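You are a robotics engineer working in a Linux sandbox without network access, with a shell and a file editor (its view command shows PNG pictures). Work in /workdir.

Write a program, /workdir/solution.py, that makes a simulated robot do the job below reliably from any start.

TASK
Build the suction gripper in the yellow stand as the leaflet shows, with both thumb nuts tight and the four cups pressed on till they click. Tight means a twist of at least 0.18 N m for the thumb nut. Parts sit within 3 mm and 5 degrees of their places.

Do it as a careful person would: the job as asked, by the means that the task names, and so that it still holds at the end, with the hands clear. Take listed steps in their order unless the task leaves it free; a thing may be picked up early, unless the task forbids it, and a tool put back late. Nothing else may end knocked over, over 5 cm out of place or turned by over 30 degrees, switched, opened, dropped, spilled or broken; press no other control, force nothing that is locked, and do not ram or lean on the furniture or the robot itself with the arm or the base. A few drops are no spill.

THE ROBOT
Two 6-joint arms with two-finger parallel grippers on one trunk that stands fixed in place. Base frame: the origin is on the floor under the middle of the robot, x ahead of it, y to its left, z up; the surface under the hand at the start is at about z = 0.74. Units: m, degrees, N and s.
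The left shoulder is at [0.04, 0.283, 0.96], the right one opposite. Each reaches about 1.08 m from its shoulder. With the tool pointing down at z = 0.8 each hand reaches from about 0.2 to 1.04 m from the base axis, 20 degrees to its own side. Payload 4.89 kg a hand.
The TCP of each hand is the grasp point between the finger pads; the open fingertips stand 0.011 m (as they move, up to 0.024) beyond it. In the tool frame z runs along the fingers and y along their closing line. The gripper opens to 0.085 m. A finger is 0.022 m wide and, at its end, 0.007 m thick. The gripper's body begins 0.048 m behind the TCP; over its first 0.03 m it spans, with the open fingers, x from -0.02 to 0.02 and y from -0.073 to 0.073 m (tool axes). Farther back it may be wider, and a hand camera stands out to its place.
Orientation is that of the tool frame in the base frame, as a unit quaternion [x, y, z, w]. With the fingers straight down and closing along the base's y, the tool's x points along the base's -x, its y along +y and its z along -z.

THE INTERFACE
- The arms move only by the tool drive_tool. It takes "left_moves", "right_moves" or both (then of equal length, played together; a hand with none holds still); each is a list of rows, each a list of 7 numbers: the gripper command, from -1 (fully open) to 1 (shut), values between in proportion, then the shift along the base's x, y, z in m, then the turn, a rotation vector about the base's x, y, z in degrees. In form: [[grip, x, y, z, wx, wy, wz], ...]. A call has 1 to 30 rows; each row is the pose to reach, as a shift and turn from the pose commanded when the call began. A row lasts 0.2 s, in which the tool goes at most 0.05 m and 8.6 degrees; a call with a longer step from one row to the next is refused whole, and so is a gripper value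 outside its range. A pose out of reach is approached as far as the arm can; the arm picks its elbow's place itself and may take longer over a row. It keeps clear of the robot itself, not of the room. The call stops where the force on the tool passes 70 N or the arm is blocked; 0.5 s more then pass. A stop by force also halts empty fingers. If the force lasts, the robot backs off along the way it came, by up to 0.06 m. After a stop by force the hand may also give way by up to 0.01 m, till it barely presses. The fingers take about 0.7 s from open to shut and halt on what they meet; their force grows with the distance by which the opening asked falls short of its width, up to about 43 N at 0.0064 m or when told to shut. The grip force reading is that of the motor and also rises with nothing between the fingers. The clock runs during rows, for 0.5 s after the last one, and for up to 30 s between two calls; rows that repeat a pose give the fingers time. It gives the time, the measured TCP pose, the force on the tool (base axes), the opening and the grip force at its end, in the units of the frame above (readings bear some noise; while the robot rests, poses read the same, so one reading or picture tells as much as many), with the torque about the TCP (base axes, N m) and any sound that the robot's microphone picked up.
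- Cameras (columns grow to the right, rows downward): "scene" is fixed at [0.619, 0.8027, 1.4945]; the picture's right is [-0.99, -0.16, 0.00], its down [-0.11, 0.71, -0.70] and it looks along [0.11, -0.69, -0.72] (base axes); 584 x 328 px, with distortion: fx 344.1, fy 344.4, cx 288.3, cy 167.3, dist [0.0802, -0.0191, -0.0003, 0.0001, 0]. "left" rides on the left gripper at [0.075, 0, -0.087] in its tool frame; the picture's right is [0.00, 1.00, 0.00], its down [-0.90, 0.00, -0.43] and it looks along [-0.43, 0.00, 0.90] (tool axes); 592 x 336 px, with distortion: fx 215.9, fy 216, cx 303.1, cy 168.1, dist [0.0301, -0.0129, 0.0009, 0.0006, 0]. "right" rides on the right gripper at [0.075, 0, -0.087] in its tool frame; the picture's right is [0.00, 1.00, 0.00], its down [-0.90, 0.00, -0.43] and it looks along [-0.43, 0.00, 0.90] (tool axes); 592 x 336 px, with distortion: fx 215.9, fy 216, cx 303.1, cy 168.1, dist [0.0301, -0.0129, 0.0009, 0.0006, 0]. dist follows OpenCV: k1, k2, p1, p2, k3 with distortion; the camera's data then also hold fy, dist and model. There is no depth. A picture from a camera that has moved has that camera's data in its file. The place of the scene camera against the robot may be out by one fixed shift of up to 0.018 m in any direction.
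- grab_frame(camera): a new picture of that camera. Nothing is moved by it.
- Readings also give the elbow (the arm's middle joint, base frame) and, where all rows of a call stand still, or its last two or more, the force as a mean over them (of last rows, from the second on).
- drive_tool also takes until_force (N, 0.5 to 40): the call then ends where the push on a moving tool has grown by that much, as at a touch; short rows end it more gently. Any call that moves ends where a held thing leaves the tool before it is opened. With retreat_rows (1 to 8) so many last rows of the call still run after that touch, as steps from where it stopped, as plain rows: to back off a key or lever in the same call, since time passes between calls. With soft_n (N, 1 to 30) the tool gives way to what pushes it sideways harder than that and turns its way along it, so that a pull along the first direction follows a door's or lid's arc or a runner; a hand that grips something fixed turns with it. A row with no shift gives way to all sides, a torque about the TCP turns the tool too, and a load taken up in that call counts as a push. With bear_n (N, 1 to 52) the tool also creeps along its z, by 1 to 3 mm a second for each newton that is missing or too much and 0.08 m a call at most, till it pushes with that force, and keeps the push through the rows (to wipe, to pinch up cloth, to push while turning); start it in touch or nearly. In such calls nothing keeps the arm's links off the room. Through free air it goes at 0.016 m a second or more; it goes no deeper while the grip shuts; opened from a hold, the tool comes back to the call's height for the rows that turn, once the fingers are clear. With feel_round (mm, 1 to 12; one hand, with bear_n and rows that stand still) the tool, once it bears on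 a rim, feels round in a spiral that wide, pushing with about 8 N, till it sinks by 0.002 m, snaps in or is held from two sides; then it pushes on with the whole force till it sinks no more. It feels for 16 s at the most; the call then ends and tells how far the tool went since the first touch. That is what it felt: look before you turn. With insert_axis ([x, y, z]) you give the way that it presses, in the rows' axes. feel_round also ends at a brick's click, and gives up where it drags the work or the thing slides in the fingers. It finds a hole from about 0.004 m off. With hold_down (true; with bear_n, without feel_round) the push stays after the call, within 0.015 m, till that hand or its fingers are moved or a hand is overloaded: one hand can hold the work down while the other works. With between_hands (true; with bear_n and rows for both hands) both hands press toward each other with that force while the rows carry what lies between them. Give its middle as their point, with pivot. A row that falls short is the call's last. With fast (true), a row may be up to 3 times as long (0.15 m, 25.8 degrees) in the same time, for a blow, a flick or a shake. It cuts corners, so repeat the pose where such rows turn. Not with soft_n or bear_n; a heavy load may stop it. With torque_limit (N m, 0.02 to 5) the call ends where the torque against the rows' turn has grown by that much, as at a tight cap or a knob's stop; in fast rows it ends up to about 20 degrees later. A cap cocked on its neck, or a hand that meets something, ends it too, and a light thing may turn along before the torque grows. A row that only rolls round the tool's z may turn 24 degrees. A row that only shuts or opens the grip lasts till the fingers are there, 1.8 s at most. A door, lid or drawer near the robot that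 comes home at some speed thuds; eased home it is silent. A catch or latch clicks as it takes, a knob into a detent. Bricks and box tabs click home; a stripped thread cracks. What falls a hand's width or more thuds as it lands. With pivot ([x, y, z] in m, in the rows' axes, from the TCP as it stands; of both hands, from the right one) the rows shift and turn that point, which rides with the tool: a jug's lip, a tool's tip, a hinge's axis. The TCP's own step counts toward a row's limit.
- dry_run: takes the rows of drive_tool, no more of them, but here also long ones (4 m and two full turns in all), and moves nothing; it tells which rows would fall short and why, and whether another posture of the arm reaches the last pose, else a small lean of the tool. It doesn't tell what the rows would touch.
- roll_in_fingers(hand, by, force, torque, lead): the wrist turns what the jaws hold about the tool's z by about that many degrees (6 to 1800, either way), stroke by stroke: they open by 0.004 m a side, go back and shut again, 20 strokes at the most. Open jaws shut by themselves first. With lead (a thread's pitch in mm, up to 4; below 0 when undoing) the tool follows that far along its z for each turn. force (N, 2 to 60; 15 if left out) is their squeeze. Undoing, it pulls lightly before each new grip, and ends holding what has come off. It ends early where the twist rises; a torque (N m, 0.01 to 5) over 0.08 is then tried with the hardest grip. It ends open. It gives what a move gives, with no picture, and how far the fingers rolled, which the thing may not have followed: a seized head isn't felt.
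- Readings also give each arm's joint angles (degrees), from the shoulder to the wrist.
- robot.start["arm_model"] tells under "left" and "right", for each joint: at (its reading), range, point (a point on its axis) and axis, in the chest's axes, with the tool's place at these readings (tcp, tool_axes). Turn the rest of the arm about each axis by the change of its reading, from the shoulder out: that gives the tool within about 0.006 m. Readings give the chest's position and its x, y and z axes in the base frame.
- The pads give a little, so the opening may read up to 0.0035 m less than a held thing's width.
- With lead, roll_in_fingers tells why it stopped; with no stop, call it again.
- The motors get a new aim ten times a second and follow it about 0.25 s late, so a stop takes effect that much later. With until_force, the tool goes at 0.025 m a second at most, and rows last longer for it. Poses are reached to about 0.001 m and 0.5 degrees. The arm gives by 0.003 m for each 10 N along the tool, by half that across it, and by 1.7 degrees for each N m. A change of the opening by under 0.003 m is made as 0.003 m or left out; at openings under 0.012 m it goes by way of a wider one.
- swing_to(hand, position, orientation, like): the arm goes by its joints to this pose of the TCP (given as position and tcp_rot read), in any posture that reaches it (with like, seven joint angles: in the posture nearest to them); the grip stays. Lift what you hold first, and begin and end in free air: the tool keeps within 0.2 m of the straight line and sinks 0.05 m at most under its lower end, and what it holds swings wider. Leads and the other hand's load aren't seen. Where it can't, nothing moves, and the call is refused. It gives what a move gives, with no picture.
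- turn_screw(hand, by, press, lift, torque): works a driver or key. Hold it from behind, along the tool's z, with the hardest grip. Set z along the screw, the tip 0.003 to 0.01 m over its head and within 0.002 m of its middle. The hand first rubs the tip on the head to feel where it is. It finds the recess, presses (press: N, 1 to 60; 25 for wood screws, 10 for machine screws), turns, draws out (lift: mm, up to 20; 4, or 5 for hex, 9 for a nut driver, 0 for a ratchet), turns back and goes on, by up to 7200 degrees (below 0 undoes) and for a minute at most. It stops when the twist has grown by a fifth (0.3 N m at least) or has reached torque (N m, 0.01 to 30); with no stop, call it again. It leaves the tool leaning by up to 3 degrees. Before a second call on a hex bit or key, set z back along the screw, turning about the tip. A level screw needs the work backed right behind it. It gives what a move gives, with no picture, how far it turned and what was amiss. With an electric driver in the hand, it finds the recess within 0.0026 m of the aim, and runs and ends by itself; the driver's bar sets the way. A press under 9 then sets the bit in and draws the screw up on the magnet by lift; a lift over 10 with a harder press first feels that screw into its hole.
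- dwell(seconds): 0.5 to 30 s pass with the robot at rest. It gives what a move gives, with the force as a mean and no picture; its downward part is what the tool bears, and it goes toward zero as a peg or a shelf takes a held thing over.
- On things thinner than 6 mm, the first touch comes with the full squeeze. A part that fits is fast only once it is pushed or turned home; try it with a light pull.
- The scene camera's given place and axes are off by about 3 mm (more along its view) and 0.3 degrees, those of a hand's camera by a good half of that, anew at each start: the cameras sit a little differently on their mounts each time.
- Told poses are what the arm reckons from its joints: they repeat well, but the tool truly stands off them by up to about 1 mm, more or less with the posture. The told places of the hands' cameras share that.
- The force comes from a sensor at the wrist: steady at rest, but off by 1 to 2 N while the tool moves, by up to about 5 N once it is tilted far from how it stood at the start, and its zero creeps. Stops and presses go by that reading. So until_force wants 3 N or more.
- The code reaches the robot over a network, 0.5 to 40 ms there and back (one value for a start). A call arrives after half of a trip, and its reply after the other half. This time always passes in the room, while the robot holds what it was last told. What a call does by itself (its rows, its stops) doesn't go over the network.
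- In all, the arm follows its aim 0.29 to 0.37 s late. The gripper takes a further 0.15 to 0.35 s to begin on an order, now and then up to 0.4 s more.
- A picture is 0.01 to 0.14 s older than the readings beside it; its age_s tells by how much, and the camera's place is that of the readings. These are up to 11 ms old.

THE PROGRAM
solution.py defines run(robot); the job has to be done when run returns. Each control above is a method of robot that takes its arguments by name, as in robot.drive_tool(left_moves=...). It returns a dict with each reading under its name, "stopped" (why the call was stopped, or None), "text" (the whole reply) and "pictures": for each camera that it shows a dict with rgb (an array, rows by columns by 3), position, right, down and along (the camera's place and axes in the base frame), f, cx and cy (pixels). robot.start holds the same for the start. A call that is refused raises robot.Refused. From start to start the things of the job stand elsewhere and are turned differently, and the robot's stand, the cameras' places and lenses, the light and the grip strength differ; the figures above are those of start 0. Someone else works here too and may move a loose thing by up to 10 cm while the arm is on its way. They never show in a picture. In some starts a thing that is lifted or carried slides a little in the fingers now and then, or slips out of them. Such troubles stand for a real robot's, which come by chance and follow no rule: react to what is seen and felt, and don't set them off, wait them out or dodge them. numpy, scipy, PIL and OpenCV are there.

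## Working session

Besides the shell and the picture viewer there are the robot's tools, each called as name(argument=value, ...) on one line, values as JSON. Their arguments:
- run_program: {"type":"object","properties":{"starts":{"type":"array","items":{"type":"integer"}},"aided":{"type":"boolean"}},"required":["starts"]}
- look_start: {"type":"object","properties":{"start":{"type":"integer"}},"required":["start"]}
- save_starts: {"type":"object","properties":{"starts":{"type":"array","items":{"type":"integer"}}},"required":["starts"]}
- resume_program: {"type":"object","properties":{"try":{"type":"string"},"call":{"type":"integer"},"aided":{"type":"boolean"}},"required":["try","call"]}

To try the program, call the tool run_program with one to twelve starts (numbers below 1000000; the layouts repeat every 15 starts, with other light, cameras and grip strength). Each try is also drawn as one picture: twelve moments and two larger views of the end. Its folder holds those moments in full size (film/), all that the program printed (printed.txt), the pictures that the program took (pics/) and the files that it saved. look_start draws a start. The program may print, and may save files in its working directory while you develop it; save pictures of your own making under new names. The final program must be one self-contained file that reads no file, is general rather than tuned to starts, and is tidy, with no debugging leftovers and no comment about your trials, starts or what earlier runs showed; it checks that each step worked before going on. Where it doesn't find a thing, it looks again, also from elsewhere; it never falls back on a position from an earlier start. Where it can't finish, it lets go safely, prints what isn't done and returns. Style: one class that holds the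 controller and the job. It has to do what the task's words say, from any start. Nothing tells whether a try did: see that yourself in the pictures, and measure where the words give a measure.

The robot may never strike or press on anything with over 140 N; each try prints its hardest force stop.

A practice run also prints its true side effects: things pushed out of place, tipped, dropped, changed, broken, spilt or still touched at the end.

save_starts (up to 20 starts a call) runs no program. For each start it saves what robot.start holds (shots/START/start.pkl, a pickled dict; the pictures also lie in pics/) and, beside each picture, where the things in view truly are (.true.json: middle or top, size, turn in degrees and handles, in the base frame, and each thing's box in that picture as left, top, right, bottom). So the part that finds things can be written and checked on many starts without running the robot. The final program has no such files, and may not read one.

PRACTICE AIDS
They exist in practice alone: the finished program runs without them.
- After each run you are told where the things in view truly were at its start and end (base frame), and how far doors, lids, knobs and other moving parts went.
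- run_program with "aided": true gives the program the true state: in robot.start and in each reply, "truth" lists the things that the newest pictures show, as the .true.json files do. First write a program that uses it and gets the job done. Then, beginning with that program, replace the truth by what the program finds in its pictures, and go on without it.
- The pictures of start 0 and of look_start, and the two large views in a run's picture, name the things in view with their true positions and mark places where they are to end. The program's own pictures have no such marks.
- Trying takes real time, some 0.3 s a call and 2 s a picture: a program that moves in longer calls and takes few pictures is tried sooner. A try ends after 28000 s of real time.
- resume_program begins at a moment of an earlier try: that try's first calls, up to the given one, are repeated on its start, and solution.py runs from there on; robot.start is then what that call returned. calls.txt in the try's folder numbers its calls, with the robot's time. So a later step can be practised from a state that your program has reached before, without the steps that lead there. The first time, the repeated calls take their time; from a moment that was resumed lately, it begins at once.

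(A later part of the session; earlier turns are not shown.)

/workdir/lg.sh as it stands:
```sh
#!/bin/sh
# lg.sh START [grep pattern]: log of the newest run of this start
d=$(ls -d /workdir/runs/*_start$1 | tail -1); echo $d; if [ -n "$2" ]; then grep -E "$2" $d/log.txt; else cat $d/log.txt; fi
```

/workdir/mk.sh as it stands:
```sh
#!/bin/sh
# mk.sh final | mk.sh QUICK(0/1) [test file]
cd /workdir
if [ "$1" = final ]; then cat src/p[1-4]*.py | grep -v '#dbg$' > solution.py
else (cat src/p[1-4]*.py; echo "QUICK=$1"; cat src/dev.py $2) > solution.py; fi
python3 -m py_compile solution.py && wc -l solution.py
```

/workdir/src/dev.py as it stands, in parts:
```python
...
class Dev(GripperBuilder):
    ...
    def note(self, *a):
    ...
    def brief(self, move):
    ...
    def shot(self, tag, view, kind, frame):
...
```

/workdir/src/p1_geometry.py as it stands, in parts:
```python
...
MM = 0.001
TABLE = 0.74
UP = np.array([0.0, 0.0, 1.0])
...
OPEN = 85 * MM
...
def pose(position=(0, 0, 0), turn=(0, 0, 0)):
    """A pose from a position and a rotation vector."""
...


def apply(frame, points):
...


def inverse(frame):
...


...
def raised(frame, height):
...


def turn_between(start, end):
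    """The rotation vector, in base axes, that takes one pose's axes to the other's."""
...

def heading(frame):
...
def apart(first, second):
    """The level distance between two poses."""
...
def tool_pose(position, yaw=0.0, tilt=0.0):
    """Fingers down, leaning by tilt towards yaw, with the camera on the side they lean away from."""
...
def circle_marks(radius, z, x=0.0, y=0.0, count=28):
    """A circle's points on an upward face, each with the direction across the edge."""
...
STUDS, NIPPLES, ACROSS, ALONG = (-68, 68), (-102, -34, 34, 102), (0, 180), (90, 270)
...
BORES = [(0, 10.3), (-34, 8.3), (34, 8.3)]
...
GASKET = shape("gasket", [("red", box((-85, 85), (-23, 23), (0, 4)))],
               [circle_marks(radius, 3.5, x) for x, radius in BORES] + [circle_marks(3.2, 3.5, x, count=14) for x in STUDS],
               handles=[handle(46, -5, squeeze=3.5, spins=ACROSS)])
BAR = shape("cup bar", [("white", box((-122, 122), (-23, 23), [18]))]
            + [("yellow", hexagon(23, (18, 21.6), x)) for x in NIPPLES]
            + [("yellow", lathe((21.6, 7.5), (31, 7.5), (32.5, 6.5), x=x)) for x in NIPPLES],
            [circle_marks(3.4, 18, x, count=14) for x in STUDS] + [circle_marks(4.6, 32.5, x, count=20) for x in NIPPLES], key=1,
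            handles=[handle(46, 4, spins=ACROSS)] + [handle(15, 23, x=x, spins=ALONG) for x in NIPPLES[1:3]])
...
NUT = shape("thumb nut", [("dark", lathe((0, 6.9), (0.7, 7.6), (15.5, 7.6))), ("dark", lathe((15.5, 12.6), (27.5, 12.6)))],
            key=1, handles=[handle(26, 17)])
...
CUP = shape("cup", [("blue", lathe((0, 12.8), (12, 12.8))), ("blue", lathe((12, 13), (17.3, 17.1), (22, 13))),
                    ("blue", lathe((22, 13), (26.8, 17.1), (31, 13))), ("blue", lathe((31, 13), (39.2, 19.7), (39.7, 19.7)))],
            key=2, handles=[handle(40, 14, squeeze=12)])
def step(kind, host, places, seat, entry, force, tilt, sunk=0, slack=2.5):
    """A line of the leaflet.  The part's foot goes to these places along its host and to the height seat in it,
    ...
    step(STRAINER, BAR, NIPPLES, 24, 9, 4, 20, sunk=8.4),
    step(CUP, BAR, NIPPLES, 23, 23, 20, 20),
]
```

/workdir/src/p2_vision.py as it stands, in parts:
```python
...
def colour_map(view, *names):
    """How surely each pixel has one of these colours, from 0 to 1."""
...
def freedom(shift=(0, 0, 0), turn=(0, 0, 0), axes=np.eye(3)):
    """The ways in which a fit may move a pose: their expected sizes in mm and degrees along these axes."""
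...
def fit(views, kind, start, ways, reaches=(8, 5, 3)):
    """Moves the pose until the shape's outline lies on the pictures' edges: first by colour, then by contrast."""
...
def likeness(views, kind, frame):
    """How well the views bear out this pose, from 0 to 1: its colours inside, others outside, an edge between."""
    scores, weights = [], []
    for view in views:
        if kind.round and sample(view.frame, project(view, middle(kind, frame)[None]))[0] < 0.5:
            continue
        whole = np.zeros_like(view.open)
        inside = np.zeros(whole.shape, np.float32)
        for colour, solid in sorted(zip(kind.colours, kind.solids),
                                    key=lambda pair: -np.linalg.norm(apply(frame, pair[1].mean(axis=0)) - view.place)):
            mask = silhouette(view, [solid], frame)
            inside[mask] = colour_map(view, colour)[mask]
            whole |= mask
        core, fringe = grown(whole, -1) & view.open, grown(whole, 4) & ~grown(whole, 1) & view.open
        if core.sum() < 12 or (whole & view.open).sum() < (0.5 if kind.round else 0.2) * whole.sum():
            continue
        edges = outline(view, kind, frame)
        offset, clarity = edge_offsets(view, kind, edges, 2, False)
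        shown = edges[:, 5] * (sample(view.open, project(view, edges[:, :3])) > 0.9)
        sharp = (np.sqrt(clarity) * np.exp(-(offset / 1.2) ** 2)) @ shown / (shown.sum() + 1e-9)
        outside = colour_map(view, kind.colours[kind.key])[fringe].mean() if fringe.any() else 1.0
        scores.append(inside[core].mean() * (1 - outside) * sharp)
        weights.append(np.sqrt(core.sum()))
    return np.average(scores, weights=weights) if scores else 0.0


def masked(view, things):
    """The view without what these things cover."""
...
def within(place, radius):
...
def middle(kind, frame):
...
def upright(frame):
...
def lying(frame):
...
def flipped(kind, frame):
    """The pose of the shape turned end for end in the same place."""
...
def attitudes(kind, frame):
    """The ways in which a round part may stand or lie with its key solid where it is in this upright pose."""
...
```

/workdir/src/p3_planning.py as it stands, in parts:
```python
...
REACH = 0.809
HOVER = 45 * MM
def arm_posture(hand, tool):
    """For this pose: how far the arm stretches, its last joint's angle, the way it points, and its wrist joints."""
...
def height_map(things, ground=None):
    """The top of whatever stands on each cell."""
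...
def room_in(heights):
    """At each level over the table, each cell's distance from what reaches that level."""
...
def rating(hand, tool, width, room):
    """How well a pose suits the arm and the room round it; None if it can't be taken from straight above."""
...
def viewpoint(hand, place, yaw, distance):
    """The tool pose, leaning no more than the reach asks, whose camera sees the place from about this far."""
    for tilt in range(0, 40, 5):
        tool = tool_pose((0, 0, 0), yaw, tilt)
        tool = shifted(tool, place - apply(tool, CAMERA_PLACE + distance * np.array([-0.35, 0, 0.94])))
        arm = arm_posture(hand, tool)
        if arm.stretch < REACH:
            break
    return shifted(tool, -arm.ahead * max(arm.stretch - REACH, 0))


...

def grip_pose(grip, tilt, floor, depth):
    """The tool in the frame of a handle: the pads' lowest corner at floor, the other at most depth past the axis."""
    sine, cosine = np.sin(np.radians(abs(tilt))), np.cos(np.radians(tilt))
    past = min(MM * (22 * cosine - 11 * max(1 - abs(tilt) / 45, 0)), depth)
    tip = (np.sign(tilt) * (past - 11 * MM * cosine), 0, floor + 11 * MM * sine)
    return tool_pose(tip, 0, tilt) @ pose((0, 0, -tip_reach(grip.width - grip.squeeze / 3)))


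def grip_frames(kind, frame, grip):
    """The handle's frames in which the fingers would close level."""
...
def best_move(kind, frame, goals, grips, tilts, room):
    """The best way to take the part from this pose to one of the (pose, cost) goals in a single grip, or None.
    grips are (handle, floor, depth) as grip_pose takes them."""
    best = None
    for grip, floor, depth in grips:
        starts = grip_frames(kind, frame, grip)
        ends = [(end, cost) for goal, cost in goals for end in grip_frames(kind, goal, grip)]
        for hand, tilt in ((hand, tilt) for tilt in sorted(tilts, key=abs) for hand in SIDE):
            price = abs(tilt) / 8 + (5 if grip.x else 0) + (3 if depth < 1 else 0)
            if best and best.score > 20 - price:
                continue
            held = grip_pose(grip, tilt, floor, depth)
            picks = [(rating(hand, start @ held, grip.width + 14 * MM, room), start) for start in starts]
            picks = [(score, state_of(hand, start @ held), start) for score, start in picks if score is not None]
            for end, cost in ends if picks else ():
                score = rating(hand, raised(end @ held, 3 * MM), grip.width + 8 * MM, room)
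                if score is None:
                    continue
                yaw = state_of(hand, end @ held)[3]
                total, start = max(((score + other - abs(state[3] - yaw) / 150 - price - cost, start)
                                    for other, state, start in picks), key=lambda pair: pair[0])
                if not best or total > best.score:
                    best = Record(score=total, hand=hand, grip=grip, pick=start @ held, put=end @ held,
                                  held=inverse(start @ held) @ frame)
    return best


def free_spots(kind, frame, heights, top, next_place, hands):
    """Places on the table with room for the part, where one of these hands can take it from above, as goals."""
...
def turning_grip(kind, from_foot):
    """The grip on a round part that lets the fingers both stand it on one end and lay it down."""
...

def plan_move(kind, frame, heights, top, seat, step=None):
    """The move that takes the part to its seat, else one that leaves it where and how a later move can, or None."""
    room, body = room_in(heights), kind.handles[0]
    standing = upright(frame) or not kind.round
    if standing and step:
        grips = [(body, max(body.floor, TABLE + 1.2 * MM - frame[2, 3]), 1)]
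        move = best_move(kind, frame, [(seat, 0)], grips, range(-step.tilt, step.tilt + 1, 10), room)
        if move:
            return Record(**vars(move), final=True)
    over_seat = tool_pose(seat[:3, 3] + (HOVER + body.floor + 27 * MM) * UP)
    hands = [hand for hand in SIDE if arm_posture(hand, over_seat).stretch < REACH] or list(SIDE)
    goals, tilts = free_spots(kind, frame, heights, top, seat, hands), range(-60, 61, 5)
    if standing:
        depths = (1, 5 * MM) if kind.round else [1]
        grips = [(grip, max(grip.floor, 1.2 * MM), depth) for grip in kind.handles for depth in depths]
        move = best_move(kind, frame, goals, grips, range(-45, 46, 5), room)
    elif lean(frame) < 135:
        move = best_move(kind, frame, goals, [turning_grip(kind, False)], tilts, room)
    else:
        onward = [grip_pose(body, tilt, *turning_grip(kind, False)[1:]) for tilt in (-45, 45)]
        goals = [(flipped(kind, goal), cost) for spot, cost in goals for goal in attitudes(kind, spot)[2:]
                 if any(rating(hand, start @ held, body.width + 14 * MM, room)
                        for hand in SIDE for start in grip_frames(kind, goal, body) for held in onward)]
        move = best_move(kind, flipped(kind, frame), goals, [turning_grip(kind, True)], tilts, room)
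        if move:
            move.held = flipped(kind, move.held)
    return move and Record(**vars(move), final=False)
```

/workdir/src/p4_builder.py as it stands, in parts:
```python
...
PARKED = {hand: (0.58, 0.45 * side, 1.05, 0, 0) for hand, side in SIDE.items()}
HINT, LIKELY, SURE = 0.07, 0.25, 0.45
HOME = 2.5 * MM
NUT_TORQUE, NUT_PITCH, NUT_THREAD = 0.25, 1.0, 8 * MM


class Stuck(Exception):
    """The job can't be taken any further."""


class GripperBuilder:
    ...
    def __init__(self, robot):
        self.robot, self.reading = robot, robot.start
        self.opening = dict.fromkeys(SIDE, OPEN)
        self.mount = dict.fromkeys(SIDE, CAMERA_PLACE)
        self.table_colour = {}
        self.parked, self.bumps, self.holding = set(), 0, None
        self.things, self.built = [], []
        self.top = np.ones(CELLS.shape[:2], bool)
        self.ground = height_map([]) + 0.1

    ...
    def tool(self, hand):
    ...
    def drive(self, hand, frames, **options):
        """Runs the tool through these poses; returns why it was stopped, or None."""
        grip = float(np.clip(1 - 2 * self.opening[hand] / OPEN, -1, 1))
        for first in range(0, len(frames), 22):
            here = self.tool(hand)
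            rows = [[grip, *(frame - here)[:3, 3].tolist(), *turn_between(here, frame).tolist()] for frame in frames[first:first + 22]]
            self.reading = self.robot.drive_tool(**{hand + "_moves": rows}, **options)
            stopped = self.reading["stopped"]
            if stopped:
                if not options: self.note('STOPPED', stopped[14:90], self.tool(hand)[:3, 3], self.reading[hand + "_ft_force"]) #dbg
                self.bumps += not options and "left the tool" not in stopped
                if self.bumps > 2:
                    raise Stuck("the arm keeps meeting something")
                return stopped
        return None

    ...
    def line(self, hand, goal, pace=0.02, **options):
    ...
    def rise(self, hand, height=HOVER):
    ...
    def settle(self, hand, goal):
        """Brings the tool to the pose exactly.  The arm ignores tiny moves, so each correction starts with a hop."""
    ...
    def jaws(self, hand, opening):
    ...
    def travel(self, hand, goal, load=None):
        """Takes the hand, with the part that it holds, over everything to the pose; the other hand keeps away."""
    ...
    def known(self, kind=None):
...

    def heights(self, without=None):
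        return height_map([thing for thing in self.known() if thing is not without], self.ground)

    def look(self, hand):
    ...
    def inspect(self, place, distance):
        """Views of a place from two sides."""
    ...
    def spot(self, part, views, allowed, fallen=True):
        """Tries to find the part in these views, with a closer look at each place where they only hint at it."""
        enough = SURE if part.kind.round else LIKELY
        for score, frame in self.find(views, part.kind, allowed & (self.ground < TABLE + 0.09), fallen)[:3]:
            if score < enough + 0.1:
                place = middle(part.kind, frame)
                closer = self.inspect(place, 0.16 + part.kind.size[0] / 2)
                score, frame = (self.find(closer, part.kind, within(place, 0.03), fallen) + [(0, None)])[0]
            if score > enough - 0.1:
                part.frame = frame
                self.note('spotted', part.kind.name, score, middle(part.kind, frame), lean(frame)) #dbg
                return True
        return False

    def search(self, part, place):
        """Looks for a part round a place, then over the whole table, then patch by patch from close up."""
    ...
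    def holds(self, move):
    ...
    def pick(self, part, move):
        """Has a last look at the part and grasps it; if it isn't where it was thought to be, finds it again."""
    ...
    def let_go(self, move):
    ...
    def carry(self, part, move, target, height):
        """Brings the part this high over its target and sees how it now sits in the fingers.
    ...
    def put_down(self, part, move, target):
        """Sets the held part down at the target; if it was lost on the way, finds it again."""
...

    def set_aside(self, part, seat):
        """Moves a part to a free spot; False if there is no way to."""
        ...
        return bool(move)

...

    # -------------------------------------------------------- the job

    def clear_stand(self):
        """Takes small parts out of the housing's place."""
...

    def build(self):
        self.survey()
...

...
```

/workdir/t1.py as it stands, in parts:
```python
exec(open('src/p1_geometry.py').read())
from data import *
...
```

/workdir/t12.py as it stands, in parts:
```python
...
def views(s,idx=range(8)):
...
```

```bash
cd /workdir && for s in 2 3; do ./lg.sh $s | awk '/PLAN/{k=$3} /held/{print k, $0}' | cut -c1-80; done; python3 sm.py 13 6 | cut -c1-200 | head -50
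```

```text
aside    81 held 0.11 [0.1 -0.0 -0.8]
housing   103 held 0.67 [0.1 -0.3 0.1]
silencer   129 held 0.50 [0.6 0.0 -0.2]
cartridge   156 held 0.78 [0.2 0.3 -0.4]
cartridge   182 held 0.69 [0.1 0.1 -0.2]
gasket   211 held 0.73 [-0.9 -0.1 0.2]
gasket   226 FELT [-0.1 -0.6 2.3] (0.10 0.10 1.50) True : it sank and bears agai
cup   237 held 0.57 [-0.7 0.0 -0.1]
thumb   264 held 0.36 [-0.0 0.1 0.6]
thumb   309 held 0.36 [-0.1 -0.3 -0.1]
strainer   354 held 0.08 [-0.2 -0.0 0.3]
strainer   383 held 0.27 [-0.0 -0.1 -0.1]
strainer   406 held 0.42 [-0.3 -0.2 -0.2]
strainer   426 held 0.20 [0.2 0.1 0.1]
cup   447 held 0.44 [-0.1 0.0 0.9]
cup   479 held 0.45 [0.3 -0.1 0.8]
cup   495 FELT [0.5 -0.9 -6.1] (-3.10 0.30 1.70) True : it sank and bears again,
cup   513 held 0.46 [-0.1 -0.3 0.8]
cup   516 STOPPED  10 (right hand): the held thing left the tool; the commanded 
cup   538 held 0.35 [0.7 0.2 0.5]
cup   562 held 0.50 [-0.4 -0.0 1.6]
cup   581 FELT [3.1 2.3 -7.6] (-2.30 -0.10 3.40) False ): it sank and bears agai
cup   608 held 0.47 [0.1 0.0 1.0]
cup   648 held 0.44 [-0.4 -0.2 1.0]
/workdir/runs/017_start13
 |SEARCH strainer [0.850 0.109 0.740] |spotted strainer 0.57 [0.743 -0.294 0.751] 180
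147 housing L -90/0 |si 0.90 [0.1 1.4 0.3] |hov 0.74 |ih 0.76 [0.2 -0.0 -0.5] [0.1 -0.3 0.0] |pr [-0.2 -1.4 3.4] |FELT [1.2 -0.7 -1.0] |sits 0.68 [0.623 -0.046 0.741]
184 silencer L -15/0 |si 0.68 [0.4 -1.1 -0.8] |hov 0.85 |ih 0.60 -0.7 |pr [0.3 0.4 21.8] |FELT [-1.3 -1.5 -1.0] |sits 0.44 [-0.1 -0.3 -0.8]
211 cartridge R 75/20 |si 0.70 [-0.2 0.5 -0.4] |hov 0.87 |ih 0.59 0.0 |pr [-0.2 0.2 0.2] |sits 0.60 [-0.1 -0.0 0.6]
240 cartridge R 90/20 |si 0.71 [-1.1 2.2 -1.7] |hov 0.86 |ih 0.53 0.4 |pr [0.3 -0.3 22.7] |FELT [-0.5 -0.3 0.4] |sits 0.60 [0.2 -0.1 0.3]
269 gasket L -90/0 |si 0.67 [-0.6 -1.3 0.8] |hov 0.78 |ih 0.78 [-0.0 0.0 -0.7] [0.7 -0.8 -0.0] |pr [0.2 -0.5 33.1] |FELT [0.3 -1.1 2.7] |sits 0.68 [0.5 -0.0 1.0]
302 cup bar l 4/15 |hov 0.63 |ih 0.44 [0.4 0.7 -1.2] [1.3 -0.2 -0.0] |put down [-0.3 -0.2 -0.4]
322 cup bar L -91/0 |si 0.70 [-0.2 -0.2 0.8] |hov 0.71 |ih 0.61 [-0.2 0.6 -0.2] [0.1 1.3 -0.2] |pr [0.4 -0.3 -0.2] |sits 0.28 [-0.3 -0.8 27.9]
347 cup bar L -91/0 |si 0.00 [-0.0 0.0 0.0] |hov 0.09 |SEARCH cup bar [0.849 0.110 0.740] |spotted cup bar 0.68 [0.850 0.110 0.812] 1.57
356 cup bar L -91/0 |si 0.00 [-0.0 0.0 0.0] |hov 0.23 |SEARCH cup bar [0.850 0.110 0.740] |spotted cup bar 0.69 [0.849 0.110 0.812] 0.00
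369 cup bar L -91/0 |si 0.00 [-0.0 0.0 0.0] |hov 0.22 |SEARCH cup bar [0.849 0.110 0.740] |spotted cup bar 0.65 [0.849 0.110 0.812] 0.00
383 cup bar L -91/0 |si 0.00 [-0.0 0.0 0.0] |hov 0.21 |SEARCH cup bar [0.849 0.110 0.740] |spotted cup bar 0.65 [0.849 0.110 0.812] 0.00
396 cup bar L -91/0 |si 0.00 [-0.0 0.0 0.0] |hov 0.22 |SEARCH cup bar [0.849 0.110 0.740] |spotted cup bar 0.66 [0.849 0.110 0.813] 1.87
410 cup bar L -91/0 |si 0.00 [-0.0 0.0 0.0] |hov 0.21 |SEARCH cup bar [0.849 0.110 0.740] |spotted cup bar 0.68 [0.850 0.110 0.812] 1.74
424 cup bar L -91/0 |si 0.00 [-0.0 0.0 0.0] |hov 0.22 |SEARCH cup bar [0.850 0.110 0.740] |spotted cup bar 0.68 [0.850 0.110 0.813] 1.74
438 cup bar L -91/0 |si 0.00 [-0.0 0.0 0.0] |hov 0.21 |SEARCH cup bar [0.850 0.110 0.740] |spotted cup bar 0.67 [0.850 0.110 0.812] 1.58
451 cup bar L -91/0 |si 0.00 [-0.0 0.0 0.0] |hov 0.22 |SEARCH cup bar [0.850 0.110 0.740] |spotted cup bar 0.67 [0.849 0.111 0.813] 2.01
464 cup bar L -91/0 |si 0.00 [-0.0 0.0 0.0] |hov 0.21 |SEARCH cup bar [0.849 0.111 0.740] |spotted cup bar 0.68 [0.850 0.111 0.812] 1.79
478 cup bar L -91/0 |si 0.00 [-0.0 0.0 0.0] |hov 0.21 |SEARCH cup bar [0.850 0.111 0.740] |spotted cup bar 0.68 [0.850 0.110 0.812] 1.74
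492 cup bar L -91/0 |si 0.00 [-0.0 0.0 0.0] |hov 0.22 |SEARCH cup bar [0.850 0.110 0.740] |spotted cup bar 0.69 [0.849 0.110 0.812] 0.00
505 cup bar L -91/0 |si 0.00 [-0.0 0.0 0.0] |hov 0.23 |SEARCH cup bar [0.849 0.110 0.740] |spotted cup bar 0.67 [0.850 0.110 0.812] 1.64
519 cup bar L -91/0 |si 0.00 [-0.0 0.0 0.0] |hov 0.21 |SEARCH cup bar [0.850 0.110 0.740] |spotted cup bar 0.68 [0.850 0.110 0.812] 1.73
533 cup bar L -91/0 |si 0.00 [-0.0 0.0 0.0] |hov 0.22 |SEARCH cup bar [0.850 0.110 0.740] |spotted cup bar 0.67 [0.850 0.110 0.813] 2.26
547 cup bar L -91/0 |si 0.00 [-0.0 0.0 0.0] |hov 0.21 |SEARCH cup bar [0.850 0.110 0.740] |spotted cup bar 0.68 [0.849 0.110 0.812] 0.00
560 cup bar L -91/0 |si 0.00 [-0.0 0.0 0.0] |hov 0.22 |SEARCH cup bar [0.849 0.110 0.740] |spotted cup bar 0.67 [0.850 0.110 0.813] 1.69
574 cup bar L -91/0 |si 0.00 [-0.0 0.0 0.0] |hov 0.19 |SEARCH cup bar [0.850 0.110 0.740] |spotted cup bar 0.68 [0.850 0.110 0.812] 1.84
/workdir/runs/017_start6
 |SEARCH strainer [0.850 0.010 0.740] |spotted strainer 0.38 [0.860 0.050 0.759] 0.00
223 aside stra l 15/0 |hov 0.25 |ih 0.42 0.8 |put down [0.1 -0.0 1.1]
243 housing L -90/20 |si 0.90 [-0.4 -1.0 -0.8] |hov 0.62 |ih 0.65 [-0.2 -0.2 -0.7] [0.2 0.4 -0.1] |pr [0.5 -0.1 -0.7] |sits 0.75 [0.2 -0.1 -0.8]
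274 silencer L -30/0 |si 0.63 [0.3 0.5 -0.5] |hov 0.80 |ih 0.73 -0.8 |pr [-0.0 0.1 -0.8] |sits 0.62 [-0.2 0.2 2.7]
296 cartridge L -90/0 |si 0.61 [-0.4 1.9 1.7] |hov 0.81 |ih 0.22 0.5 |pr [-0.3 -0.1 22.1] |FELT [2.0 -1.7 0.6] |sits 0.84 [0.4 0.2 5.0]
324 cartridge L -90/0 |si 0.65 [0.5 0.0 0.7] |hov 0.64 |pr [0.2 0.0 4.9] |FELT [-2.0 0.2 4.6] NO |ih 0.29 0.1 |put down [0.1 0.0 21.8] |SEARCH cartridge [0.850 0.046 0.740] |spotted cartridge 0.37 [0.
371 cartridge R 105/20 |si 0.75 [-0.9 -0.0 0.0] |hov 0.88 |ih 0.47 0.1 |pr [-0.6 -0.0 30.3] |FELT [-2.1 0.2 30.0] NO |ih 0.69 8.9 |put down [0.2 0.0 0.1]
430 cartridge R 105/10 |si 0.81 [0.3 -0.3 0.1] |hov 0.83 |ih 0.47 -2.5 |pr [-0.3 -0.6 14.1] |FELT [-2.2 -0.5 13.7] NO |ih 0.02 5.1 |put down [0.0 0.1 -3.2]
484 cartridge R 105/10 |si 0.81 [-0.1 0.1 -0.1] |hov 0.02 |SEARCH cartridge [0.975 -0.263 0.740] |spotted cartridge 0.61 [0.993 -0.260 0.748] 90
498 PLAN cartridge None
498 aside cup l -15/15 |hov 0.92 |ih 0.42 0.1 |put down [-0.2 -0.4 0.5]
523 PLAN cartridge None
523 aside stra l -15/0 |hov 0.80 |ih 0.44 0.7 |put down [0.0 -0.0 0.6]
543 PLAN cartridge None
543 aside stra l -15/0 |hov 0.00 |SEARCH strainer [0.760 0.030 0.740] |spotted strainer 0.58 [0.727 -0.036 0.751] 180
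563 PLAN cartridge None
```

```bash
cd /workdir && cp -r src src_old2 && python3 - <<'EOF'
import re
def sub(path, old, new, count=1):
    s=open(path).read(); assert s.count(old)>=1, (path, old); assert count!=1 or s.count(old)==1,(path,old,s.count(old)); open(path,'w').write(s.replace(old,new))
g,v,p,b=['src/'+n for n in('p1_geometry.py','p2_vision.py','p3_planning.py','p4_builder.py')]
sub(g,"[circle_marks(radius, 3.5, x) for x, radius in BORES] + [circle_marks(3.2, 3.5, x, count=14) for x in STUDS]","[circle_marks(radius, 2, x) for x, radius in BORES] + [circle_marks(3.2, 2, x, count=14) for x in STUDS]")
sub(g,"step(CUP, BAR, NIPPLES, 23, 23, 20, 20),","step(CUP, BAR, NIPPLES, 23, 23, 4, 20, slack=12),")
sub(v,"outside = colour_map(view, kind.colours[kind.key])[fringe]","outside = colour_map(view, kind.colours[kind.key * kind.round])[fringe]")
sub(p,"""    \"\"\"The tool pose, leaning no more than the reach asks, whose camera sees the place from about this far.\"\"\"
    for tilt in range(0, 40, 5):""","""    \"\"\"The tool pose whose camera sees the place at a slant from about this far.\"\"\"
    for tilt in range(20, 40, 5):""")
sub(p,"""    sine, cosine = np.sin(np.radians(abs(tilt))), np.cos(np.radians(tilt))
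    past = min(MM * (22 * cosine - 11 * max(1 - abs(tilt) / 45, 0)), depth)
""","""    sine, cosine = np.sin(np.radians(abs(tilt))), abs(np.cos(np.radians(tilt)))
    past = depth or MM * (22 * cosine - 11 * (1 - abs(tilt) / 45))
""")
sub(p,"""def grip_pose(grip, tilt, floor, depth):
    \"\"\"The tool in the frame of a handle: the pads' lowest corner at floor, the other at most depth past the axis.\"\"\"""","""def grip_pose(grip, tilt, floor, depth):
    \"\"\"The tool in the frame of a handle: the pads' lowest corner at floor, the other past the axis (by depth, if given).\"\"\"""")
sub(p,"price = abs(tilt) / 8 + (5 if grip.x else 0) + (3 if depth < 1 else 0)","price = min(abs(tilt), abs(abs(tilt) - 90)) / 8 + (5 if grip.x else 0) + (3 if depth else 0)")
s=open(p).read()
s=s[:s.index('def plan_move')]+'''def plan_move(kind, frame, heights, top, seat, step=None):
    """The move that takes the part to its seat, else one that leaves it where and how a later move can, or None."""
    room, body = room_in(heights), kind.handles[0]
    standing = upright(frame) or not kind.round
    if standing and step:
        grips = [(body, max(body.floor, TABLE + 1.2 * MM - frame[2, 3]), None)]
        move = best_move(kind, frame, [(seat, 0)], grips, range(-step.tilt, step.tilt + 1, 10), room)
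        if move:
            return Record(**vars(move), final=True)
    over_seat = tool_pose(seat[:3, 3] + (HOVER + body.floor + 27 * MM) * UP)
    hands = [hand for hand in SIDE if arm_posture(hand, over_seat).stretch < REACH] or list(SIDE)
    spots = free_spots(kind, frame, heights, top, seat, hands)
    if standing:
        depths = (None, 5 * MM) if kind.round else [None]
        grips = [(grip, max(grip.floor, 1.2 * MM), depth) for grip in kind.handles for depth in depths]
        move = best_move(kind, frame, spots, grips, range(-45, 46, 5), room)
    else:
        move = righting_move(kind, frame, spots, room)
    return move and Record(**vars(move), final=False)
'''
s=s.replace('''def plan_move''','''def righting_move(kind, frame, spots, room):
    """The move that stands a fallen round part on one of the spots, else one that lays it there so that the next can."""
    grip, slanted, crosswise = turning_grip(kind, False), range(-60, 61, 5), [*range(-130, -60, 10), *range(70, 131, 10)]
    move = lying(frame) and best_move(kind, frame, spots, [grip], slanted, room)
    if move:
        return move
    onward = [grip_pose(grip[0], tilt, *grip[1:]) for tilt in (-45, 45)]
    goals = [(goal, cost) for spot, cost in spots for goal in attitudes(kind, spot)[2:]
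             if any(rating(hand, start @ held, grip[0].width + 14 * MM, room)
                    for hand in SIDE for start in grip_frames(kind, goal, grip[0]) for held in onward)]
    if lying(frame):
        return best_move(kind, frame, goals, [grip], crosswise, room)
    goals = [(flipped(kind, goal), cost) for goal, cost in goals]
    move = best_move(kind, flipped(kind, frame), goals, [turning_grip(kind, True)], slanted, room)
    return move and Record(**{**vars(move), "held": flipped(kind, move.held)})


def plan_move''')
open(p,'w').write(s)

sub(b,"""HINT, LIKELY, SURE = 0.07, 0.25, 0.45
HOME = 2.5 * MM
NUT_TORQUE, NUT_PITCH, NUT_THREAD = 0.25, 1.0, 8 * MM
""","""HINT, PRESENT, LIKELY, SURE = 0.07, 0.15, 0.25, 0.45
NUT_TORQUE, NUT_PITCH = 0.25, 1.0
LIP_OPENING, LIP_FORCE = 30 * MM, 26
""")
sub(b,"self.parked, self.bumps, self.holding = set(), 0, None","self.parked, self.holding = set(), None\n        self.bumps, self.clicked = 0, False")
sub(b,"""            stopped = self.reading["stopped"]
            if stopped:""","""            self.clicked |= "snap" in self.reading["text"]
            stopped = self.reading["stopped"]
            if stopped:""")
sub(b,"""    def heights(self, without=None):
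        return height_map([thing for thing in self.known() if thing is not without], self.ground)""","""    def heights(self, *without):
        return height_map(apart_from(self.known(), without), self.ground)""")
sub(b,"""class Stuck(Exception):""","""def apart_from(things, others):
    return [thing for thing in things if all(thing is not other for other in others)]


class Stuck(Exception):""")
sub(b,"""            if score < enough + 0.1:
                place""","""            if fallen or score < enough + 0.1:
                place""")
s=open(b).read()
i=s.index('    def set_aside'); j=s.index('    # -------------------------------------------------------- the job')
s=s[:i]+'''    def set_aside(self, part, place):
        """Moves a part to a free spot away from the place; False if there is no way to."""
        move = plan_move(part.kind, part.frame, self.heights(part), self.top & ~within(place[:3, 3], 0.14), self.built[0].frame)
        self.note('PLAN aside', part.kind.name, self.brief(move)) #dbg
        if move and self.pick(part, move):
            self.put_down(part, move, move.put @ move.held)
        return bool(move)

    def make_way(self, part, step, target):
        """Sets aside one of the neighbours that keep the hand from the part; False if that is of no use."""
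        neighbours = [other for other in apart_from(self.loose(), [part]) if apart(other.frame, part.frame) < 0.1 + other.kind.size[0]]
        neighbours.sort(key=lambda other: (not other.kind.round, apart(other.frame, part.frame)))
        for count in range(1, len(neighbours) + 1):
            if plan_move(part.kind, part.frame, self.heights(part, *neighbours[:count]), self.top, target, step):
                return any(self.set_aside(other, part.frame) for other in neighbours[count - 1::-1])
        return False

    # -------------------------------------------------------- fitting the parts

    def sight(self, step, host, move):
        """Aims the move by a look at the host from where the hand will be with the part."""
        self.opening[move.hand] = OPEN
        self.travel(move.hand, raised(move.put, step.entry + 12 * MM))
        below = self.built[:[id(thing) for thing in self.built].index(id(host)) + 1]
        others = [Record(kind=getattr(thing, "showing", thing.kind), frame=thing.frame)
                  for thing in apart_from(self.known(), below) if thing.kind.handles]
        view = masked(self.look(move.hand), others)
        frame = fit([view], host.kind, host.frame, freedom((3, 3, 0.3), (0.2, 0.2, 1.5)), (5, 3))
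        seat, change = (move.put @ move.held)[:3, 3], frame @ inverse(host.frame)
        self.note('sight', likeness([view], host.kind, frame), (apply(change, seat) - seat) / MM, turn_between(host.frame, frame)); self.shot('sight', view, host.kind, frame) #dbg
        change = pose((*apply(change, seat)[:2], seat[2]), (0, 0, heading(change))) @ pose(-seat)
        host.frame, move.put = change @ host.frame, change @ move.put

    def push(self, hand, goal, force, done):
        """Pushes down towards the tool pose and, if that hasn't done it, feels round for the way in."""
        self.line(hand, raised(goal, -(6 + 0.8 * force) * MM), 2 * MM, until_force=force)
        self.note('pressed', (self.tool(hand) - goal)[:3, 3] / MM, self.reading[hand + "_ft_force"], done()) #dbg
        if not done():
            self.drive(hand, [self.tool(hand)] * 4, bear_n=max(force + 4, 9), feel_round=4, insert_axis=[0, 0, -1])
            self.note('FELT', (self.tool(hand) - goal)[:3, 3] / MM, self.reading[hand + "_ft_force"], done(), (self.reading["stopped"] or '')[28:70]) #dbg
        return done()

    def press(self, step, move, goal):
        """Presses the held part in; True if it is still held and has sunk to the tool pose."""
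        def done():
            return (self.tool(move.hand) - goal)[2, 3] < step.slack or not self.holds(move)

        return self.push(move.hand, goal, step.force, done) and self.holds(move)

    def click(self, move):
        """Presses a cup, which is round again now that it is let go, home by its lip with the fingertips."""
        self.opening[move.hand] = LIP_OPENING
        lip = raised(move.put, CUP.height - move.grip.floor)
        self.travel(move.hand, raised(lip, 20 * MM))
        clicked = self.push(move.hand, lip, LIP_FORCE, lambda: self.clicked)
        self.rise(move.hand, 30 * MM)
        return clicked

    def tighten(self, part, move):
        """Takes the nut, which sits on its stud, squarely by the head and runs it down until it is tight."""
        hand = move.hand
        goal = raised(self.tool(hand), (self.tool(hand) @ (part.held - move.held))[2, 3])
        self.jaws(hand, move.grip.width + 8 * MM)
        self.line(hand, goal, 2 * MM, until_force=8)
        for _ in range(5):
            if self.quick: self.reading = self.robot.roll_in_fingers(hand=hand, by=200, force=20, torque=0.25, lead=1.0); return True #dbg
            self.reading = self.robot.roll_in_fingers(hand=hand, by=1800, force=20, torque=NUT_TORQUE, lead=NUT_PITCH)
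            self.note('rolled', self.reading["stopped"], (self.tool(hand) - goal)[:3, 3] / MM) #dbg
            if self.reading["stopped"]:
                return "torque asked" in self.reading["stopped"]
        return False

    def sits(self, part, step, target, home, views):
        """Whether the views show the part in its seat or, unless it was felt to be home, over it; that becomes its pose."""
        kind = step.showing
        ways = freedom((0.4, 0.4, 3)) if kind.round else freedom((2, 2, 2), (0, 0, 1))
        frames = [fit(views, kind, raised(target, height), ways, (5, 3)) for height in np.linspace(0, step.slack if home else step.entry, 3)]
        score, frame = max(((likeness(views, kind, frame), frame) for frame in frames), key=lambda pair: pair[0])
        self.note('sits', score, (frame - target)[:3, 3] / MM); self.shot('sits', views[0], kind, frame) #dbg
        part.frame = frame
        return score > (PRESENT if home else LIKELY)

    def insert(self, part, step, move):
        """Puts the held part into its seat and checks that it is home."""
        hand, kind, target = move.hand, part.kind, move.put @ move.held
        engaged, self.clicked = apart(part.frame, target) < 3 * MM, False
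        home = engaged and self.press(step, move, raised(self.tool(hand), (target - part.frame)[2, 3]))
        for _ in range(2):
            goal = self.carry(part, move, target, step.entry + 22 * MM) if self.holds(move) and not home else None
            if goal is not None and not self.settle(hand, raised(goal, step.entry + 5 * MM)):
                home = self.press(step, move, goal)
        if self.holds(move) and not (home or engaged):
            self.put_down(part, move, part.frame)
            return False
        place = middle(kind, self.tool(hand) @ part.held)
        if home and kind is NUT:
            home = self.tighten(part, move)
        self.let_go(move)
        if np.linalg.norm((place - target[:3, 3])[:2]) < 0.04:
            if self.sits(part, step, target, home, [self.look(hand)]) or self.sits(part, step, target, home, self.inspect(target[:3, 3], 0.17)):
                return home and (kind is not CUP or self.click(move))
        self.search(part, place)
        return False

    def loose(self, kind=None):
        return [thing for thing in apart_from(self.known(kind), self.built) if thing.kind.handles]

    def install(self, step, seat):
        """Gets one more part of the step's kind into this seat.  One that has fallen on the work is taken first."""
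        host = self.known(step.host)[0]
        for _ in range(20):
            target, parts = host.frame @ seat, sorted(self.loose(step.kind), key=lambda part: -part.frame[1, 3])
            parts = [part for part in parts if self.on_work(part)] or parts
            moves = ((part, plan_move(part.kind, part.frame, self.heights(part), self.top, target, step)) for part in parts)
            part, move = next((pair for pair in moves if pair[1]), (None, None))
            self.note('PLAN', step.kind.name, self.brief(move)) #dbg
            if not move:
                if not any(self.make_way(part, step, target) for part in parts):
                    raise Stuck("the hand can't get at the " + step.kind.name)
            elif not move.final:
                if self.pick(part, move):
                    self.put_down(part, move, move.put @ move.held)
            else:
                self.sight(step, host, move)
                if self.pick(part, move) and self.insert(part, step, move):
                    part.frame, part.showing = host.frame @ seat, step.showing
                    self.built.append(part)
                    return
        raise Stuck("the " + step.kind.name + " won't go home")

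'''+s[j:]
i=s.index('    def clear_stand'); j=s.index('    def build')
s=s[:i]+'''    def on_work(self, part):
        """Whether the part is in or over the housing's place."""
        return np.all(np.abs(apply(inverse(self.built[0].frame), middle(part.kind, part.frame))[:2]) < (0.125, 0.036))

    def clear_stand(self):
        """Takes small parts out of the housing's place."""
        for _ in range(12):
            strays = [part for part in self.loose() if part.kind.round and self.on_work(part)]
            if not strays:
                return
            if not any(self.set_aside(part, self.built[0].frame) for part in strays):
                break
        raise Stuck("the stand can't be cleared")

'''+s[j:]
open(b,'w').write(s)
EOF
cat t13.py; ./mk.sh 0
```

```text
from lib import *
import time,sys
W=pickle.load(open("worlds.pkl","rb")); K={k.name:k for k in list(KIND.values())+[STAND,BLOCK,REST]}
for n in map(int,sys.argv[1:]):
    b=GripperBuilder(Record(start={})); th,b.top,b.ground=W[n]; b.things=[Record(kind=K[k],frame=f) for k,f in th]; t1=time.time(); out=[]
    stand=b.known(STAND)[0]
    def tag(m): return '%s%s%d%s'%(m.hand[0].upper() if m.final else m.hand[0],'h' if m.grip.x else '',round(state_of(m.hand,m.pick)[4]),'(%.0f)'%m.score if m.score<10 else '')
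    for p in b.known():
        if p.kind.round and np.all(np.abs(apply(inverse(stand.frame),p.frame[:3,3])[:2])<(0.1,0.04)):
            m=plan_move(p.kind,p.frame,b.heights(p),b.top,stand.frame); out.append('clear '+(tag(m) if m else 'FAIL'))
            if m: p.frame=m.put@m.held
    for st in LEAFLET:
        host=b.known(st.host)[0]; out.append('|'+st.kind.name[:4])
        for seat in sorted(st.seats,key=lambda s:-(host.frame@s)[1,3]):
            for k in range(4):
                loose=sorted(b.loose(st.kind),key=lambda p:-p.frame[1,3])
                p,m=next(((p,m) for p in loose for m in [plan_move(p.kind,p.frame,b.heights(p),b.top,host.frame@seat,st)] if m),(None,None))
                if not m: out.append('FAIL'); break
                out.append(tag(m)); p.frame=m.put@m.held
                if m.final: b.built.append(p); break
    print(n,'%.0fs'%(time.time()-t1),*out)
1314 solution.py
```

```bash
cd /workdir && sed -i 's/< (0.125, 0.036))/< (0.135, 0.046))/' src/p4_builder.py && ./mk.sh 0 && cat lib.py | head -30 && sed -i 's/if p.kind.round and np.all.*$/if p.kind.round and b.on_work(p):/; s/stand=b.known(STAND)\[0\]/stand=b.known(STAND)[0]; b.built=[stand]/; s/b.heights(p),b.top,stand.frame)/b.heights(p),b.top\&~within(stand.frame[:3,3],0.14),stand.frame)/' t13.py && (python3 t13.py 0 1 2 3 4 5 6 > /tmp/a & python3 t13.py 7 8 9 10 11 12 13 14 > /tmp/b; wait; cat /tmp/a /tmp/b)
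```

```text
1314 solution.py
import glob
for f in sorted(glob.glob('/workdir/src/p[1-4]*.py')): exec(compile(open(f).read(),f,'exec'))
from data import *
from geo import Cam
def tool_of(p):
    M=np.eye(4); M[:3,:3]=Rotation.from_quat(p['q']).as_matrix(); M[:3,3]=p['p']; return M
KIND={'ejector housing':HOUSING,'gasket':GASKET,'cup bar':BAR,'silencer':SILENCER,'ejector cartridge':CARTRIDGE,'thumb nut':NUT,'bronze strainer':STRAINER,'bellows cup':CUP}
def true_pose(o): return pose((o['centre'][0],o['centre'][1],o['foot_top_z'][0]),(0,0,o['yaw']))
def draw(view,items,centre=None,half=40,s=5):
    im=np.clip(255*(view.rgb*np.float32([0.43,0.51,0.57]))**0.75,0,255).astype(np.uint8)
    if centre is None: x0=y0=0; crop=im
    else:
        c=project(view,centre); x0,y0=int(c[0])-half,int(c[1])-half
        crop=cv2.warpAffine(im,np.float32([[1,0,-x0],[0,1,-y0]]),(2*half,2*half))
    crop=cv2.resize(crop,None,fx=s,fy=s,interpolation=cv2.INTER_CUBIC)
    for k,f,*col in items:
        e=np.vstack([outline(view,k,f),marked_edges(view,k,f)])
        for u in (project(view,e[:,:3])-[x0,y0]+0.5)*s-0.5: cv2.circle(crop,(int(np.clip(u[0],-99,9999)*16),int(np.clip(u[1],-99,9999)*16)),14 if s>1.5 else 6,col[0] if col else (255,0,255),-1,cv2.LINE_AA,4)
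    return crop
7 2s clear l0 |hous L10 |sile L10 |cart L0 L0 |gask L0 |cup  L0 |thum L0 L0 |stra L0 L0 L0 r30 L0 |cup L-10 L0 L10 R10
8 2s clear r0 |hous L0 |sile R0 |cart L0 R0 |gask L0 |cup  L0 |thum L0 l15 R0 |stra L10 R10 R0 R10 |cup L10 L0 R0 R0
9 1s |hous L20 |sile R0 |cart R20 R0 |gask L0 |cup  L0 |thum L0 R0 |stra L0 L10 R10 R0 |cup L-20 R20 R0 R0
10 2s |hous L0 |sile L10 |cart L10 L0 |gask L0 |cup  L0 |thum L0 l25 L0 |stra L20 L0 L0 L10 |cup L0 L0 L0 L0
11 2s |hous L20 |sile r25 L0 |cart R10 R0 |gask L0 |cup  L0 |thum L0 l0 R0 |stra L0 L0 R20 R0 |cup L0 R10 R0 R0
12 2s clear l0 |hous lh10 L-10 |sile R0 |cart r25 L0 R20 |gask L0 |cup  L0 |thum L0 R0 |stra L0 L10 R0 R20 |cup l35 L0 L0 R0 R0
13 2s |hous L0 |sile L0 |cart R20 R20 |gask L0 |cup  lh15 L0 |thum L0 L0 |stra L0 L0 R20 R0 |cup L0 L0 L0 R20
14 2s clear l0 |hous L0 |sile L10 |cart L0 L20 |gask L0 |cup  L0 |thum L0 L0 |stra L0 L10 L0 R10 |cup L-20 L0 L0 R10Traceback (most recent call last):
  File "/workdir/t13.py", line 5, in <module>
    b=GripperBuilder(Record(start={})); th,b.top,b.ground=W[n]; b.things=[Record(kind=K[k],frame=f) for k,f in th]; t1=time.time(); out=[]
                                                          ~^^^
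KeyError: 0
```

run_program(starts=[100,101,102,103])

```text
start 100: the program ran to its end; ended at 924 s after 382 calls; force stops 0; side effects: none; picture: runs/020_start100/film.png
truly, at the start (base frame, m): ejector housing middle [0.927, 0.457, 0.777], turned -87.0 degrees; ejector cartridge middle [0.737, -0.083, 0.759], turned 76.0 degrees; ejector cartridge middle [0.968, 0.234, 0.759], turned -142.0 degrees; silencer middle [0.965, 0.12, 0.759], turned 116.0 degrees; gasket middle [0.758, 0.454, 0.756], turned -112.0 degrees; cup bar middle [0.707, 0.204, 0.756], turned 74.0 degrees; bronze strainer middle [0.769, -0.188, 0.75], turned 11.0 degrees; bronze strainer middle [0.754, -0.156, 0.75], turned 97.0 degrees; bronze strainer middle [0.978, 0.069, 0.75], turned -93.0 degrees; bronze strainer middle [0.666, -0.12, 0.75], turned 127.0 degrees; thumb nut middle [1.056, 0.495, 0.753], turned 139.0 degrees; thumb nut middle [0.783, 0.631, 0.753], turned 77.0 degrees; bellows cup middle [0.665, 0.004, 0.76], turned 99.0 degrees; bellows cup middle [0.663, -0.067, 0.76], turned -52.0 degrees; bellows cup middle [0.758, 0.008, 0.76], turned 136.0 degrees; bellows cup middle [0.791, -0.073, 0.76], turned -75.0 degrees
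truly, at the end (base frame, m): ejector housing middle [0.85, 0.21, 0.789], turned -90.0 degrees; gasket middle [0.85, 0.21, 0.794], turned -90.0 degrees; cup bar middle [0.849, 0.209, 0.812], turned 90.0 degrees; bronze strainer middle [0.849, 0.107, 0.83], turned -34.0 degrees; bronze strainer middle [0.849, 0.176, 0.83], turned 82.0 degrees; thumb nut middle [0.85, 0.278, 0.827], turned 106.0 degrees; thumb nut middle [0.85, 0.142, 0.827], turned -51.0 degrees; bellows cup middle [0.849, 0.243, 0.839], turned 89.0 degrees; bellows cup middle [0.849, 0.175, 0.839], turned -68.0 degrees; bellows cup middle [0.849, 0.311, 0.839], turned 127.0 degrees; bellows cup middle [0.85, 0.107, 0.839], turned -135.0 degrees; gasket rest middle [0.757, 0.451, 0.747], turned -113.0 degrees; medium green post middle [0.865, -0.542, 0.782], turned -90.0 degrees; short red post middle [0.865, -0.608, 0.77], turned -90.0 degrees

start 101: the program ran to its end; ended at 785 s after 415 calls; force stops 0; side effects: none; picture: runs/020_start101/film.png
truly, at the start (base frame, m): ejector housing middle [0.97, 0.363, 0.777], turned 38.0 degrees; ejector cartridge middle [0.734, -0.283, 0.759], turned -171.0 degrees; ejector cartridge middle [0.976, -0.181, 0.759], turned -162.0 degrees; silencer middle [1.05, -0.286, 0.759], turned -51.0 degrees; gasket middle [0.822, 0.278, 0.756], turned -103.0 degrees; cup bar middle [0.723, 0.023, 0.756], turned -92.0 degrees; bronze strainer middle [0.662, -0.014, 0.75], turned 54.0 degrees; bronze strainer middle [0.73, -0.225, 0.75], turned 56.0 degrees; bronze strainer middle [0.869, -0.139, 0.75], turned -81.0 degrees; bronze strainer middle [0.655, -0.125, 0.75], turned -80.0 degrees; thumb nut middle [0.9, 0.127, 0.753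], turned -140.0 degrees; thumb nut middle [0.701, 0.237, 0.753], turned -43.0 degrees; bellows cup middle [0.637, 0.14, 0.76], turned -103.0 degrees; bellows cup middle [0.805, -0.14, 0.76], turned -143.0 degrees; bellows cup middle [0.666, -0.291, 0.76], turned -148.0 degrees; bellows cup middle [0.956, -0.109, 0.76], turned -49.0 degrees
truly, at the end (base frame, m): ejector housing middle [0.85, 0.009, 0.789], turned -90.0 degrees; ejector cartridge middle [0.85, -0.025, 0.787], turned -96.0 degrees; ejector cartridge middle [0.85, 0.043, 0.787], turned -102.0 degrees; silencer middle [0.85, 0.009, 0.787], turned -50.0 degrees; gasket middle [0.828, 0.237, 0.755], turned -104.0 degrees; cup bar middle [0.723, 0.023, 0.756], turned -92.0 degrees; bronze strainer middle [0.662, -0.014, 0.75], turned 54.0 degrees; bronze strainer middle [0.73, -0.225, 0.75], turned 56.0 degrees; bronze strainer middle [0.655, -0.125, 0.75], turned -80.0 degrees; thumb nut middle [0.9, 0.127, 0.753], turned -140.0 degrees; thumb nut middle [0.701, 0.237, 0.753], turned -43.0 degrees; bellows cup middle [0.637, 0.14, 0.76], turned -103.0 degrees; bellows cup middle [0.805, -0.14, 0.76], turned -143.0 degrees; bellows cup middle [0.666, -0.291, 0.76], turned -148.0 degrees; bellows cup middle [0.956, -0.109, 0.76], turned -49.0 degrees; orange plug middle [0.695, 0.602, 0.747], turned 171.0 degrees
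Stopped: the gasket won't go home
Not done: 1 x gasket
Not done: 1 x cup bar
Not done: 2 x thumb nut
Not done: 4 x strainer
Not done: 4 x cup

start 102: the program ran to its end; ended at 933 s after 387 calls; force stops 0; side effects: none; picture: runs/020_start102/film.png
truly, at the start (base frame, m): ejector housing middle [0.956, 0.303, 0.777], turned 121.0 degrees; ejector cartridge middle [1.028, -0.36, 0.759], turned -16.0 degrees; ejector cartridge middle [1.032, -0.186, 0.759], turned 128.0 degrees; silencer middle [0.775, -0.247, 0.759], turned 119.0 degrees; gasket middle [0.832, 0.298, 0.756], turned -86.0 degrees; cup bar middle [0.695, 0.202, 0.756], turned 103.0 degrees; bronze strainer middle [0.86, 0.032, 0.758], turned -75.0 degrees; bronze strainer middle [0.713, -0.198, 0.75], turned 163.0 degrees; bronze strainer middle [1.043, -0.279, 0.75], turned -134.0 degrees; bronze strainer middle [0.794, 0.042, 0.75], turned 148.0 degrees; thumb nut middle [0.807, 0.427, 0.753], turned -141.0 degrees; thumb nut middle [0.737, 0.037, 0.753], turned 71.0 degrees; bellows cup middle [0.714, -0.087, 0.76], turned -114.0 degrees; bellows cup middle [0.995, 0.033, 0.76], turned -118.0 degrees; bellows cup middle [0.734, -0.334, 0.76], turned -114.0 degrees; bellows cup middle [0.64, -0.323, 0.76], turned -49.0 degrees
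truly, at the end (base frame, m): ejector housing middle [0.85, 0.01, 0.789], turned 90.0 degrees; gasket middle [0.85, 0.01, 0.794], turned -90.0 degrees; cup bar middle [0.85, 0.011, 0.812], turned 90.0 degrees; bronze strainer middle [0.851, 0.112, 0.83], turned -90.0 degrees; bronze strainer middle [0.85, -0.023, 0.83], turned -122.0 degrees; bronze strainer middle [0.849, -0.092, 0.83], turned 135.0 degrees; bronze strainer middle [0.851, 0.045, 0.83], turned 58.0 degrees; thumb nut middle [0.85, 0.078, 0.827], turned -172.0 degrees; thumb nut middle [0.85, -0.058, 0.827], turned 50.0 degrees; bellows cup middle [0.851, 0.045, 0.839], turned -117.0 degrees; bellows cup middle [0.851, 0.113, 0.839], turned -125.0 degrees; bellows cup middle [0.85, -0.091, 0.839], turned -38.0 degrees; bellows cup middle [0.85, -0.023, 0.839], turned 10.0 degrees; black plug middle [0.765, 0.597, 0.747], turned 171.0 degrees; gasket rest middle [0.831, 0.298, 0.747], turned -86.0 degrees; yellow plug middle [0.8, 0.677, 0.747], turned 171.0 degrees

start 103: the program ran to its end; ended at 1555 s after 707 calls; force stops 0; side effects: none; picture: runs/020_start103/film.png
truly, at the start (base frame, m): ejector housing middle [0.701, 0.261, 0.777], turned 97.0 degrees; ejector cartridge middle [1.002, -0.272, 0.759], turned 1.0 degrees; ejector cartridge middle [0.948, -0.285, 0.759], turned 62.0 degrees; silencer middle [0.73, 0.066, 0.759], turned 125.0 degrees; gasket middle [0.844, 0.346, 0.756], turned -78.0 degrees; cup bar middle [0.961, 0.07, 0.756], turned -101.0 degrees; bronze strainer middle [0.747, -0.005, 0.75], turned 153.0 degrees; bronze strainer middle [0.799, -0.059, 0.75], turned 123.0 degrees; bronze strainer middle [0.813, -0.267, 0.75], turned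 7.0 degrees; bronze strainer middle [0.861, -0.293, 0.75], turned 110.0 degrees; thumb nut middle [0.717, 0.387, 0.753], turned -86.0 degrees; thumb nut middle [0.854, 0.486, 0.753], turned 123.0 degrees; bellows cup middle [0.671, 0.115, 0.76], turned -132.0 degrees; bellows cup middle [0.664, -0.071, 0.76], turned 90.0 degrees; bellows cup middle [0.734, -0.063, 0.76], turned 64.0 degrees; bellows cup middle [0.994, -0.21, 0.76], turned -79.0 degrees
truly, at the end (base frame, m): ejector housing middle [0.825, 0.112, 0.792], turned 85.0 degrees; ejector cartridge middle [0.829, 0.146, 0.789], turned 85.0 degrees; ejector cartridge middle [0.823, 0.078, 0.794], turned 85.0 degrees; silencer middle [0.826, 0.112, 0.791], turned 85.0 degrees; gasket middle [0.813, 0.113, 0.791], turned -93.0 degrees; cup bar middle [0.74, 0.211, 0.756], turned -86.0 degrees; bronze strainer middle [0.747, -0.005, 0.75], turned 153.0 degrees; bronze strainer middle [0.799, -0.059, 0.75], turned 123.0 degrees; bronze strainer middle [0.813, -0.267, 0.75], turned 7.0 degrees; bronze strainer middle [0.861, -0.293, 0.75], turned 110.0 degrees; thumb nut middle [0.717, 0.387, 0.753], turned -86.0 degrees; thumb nut middle [0.854, 0.486, 0.753], turned 123.0 degrees; bellows cup middle [0.671, 0.115, 0.76], turned -132.0 degrees; bellows cup middle [0.664, -0.071, 0.76], turned 90.0 degrees; bellows cup middle [0.734, -0.063, 0.76], turned 64.0 degrees; bellows cup middle [0.994, -0.21, 0.76], turned -79.0 degrees
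Stopped: the cup bar won't go home
Not done: 1 x cup bar
Not done: 2 x thumb nut
Not done: 4 x strainer
Not done: 4 x cup
```

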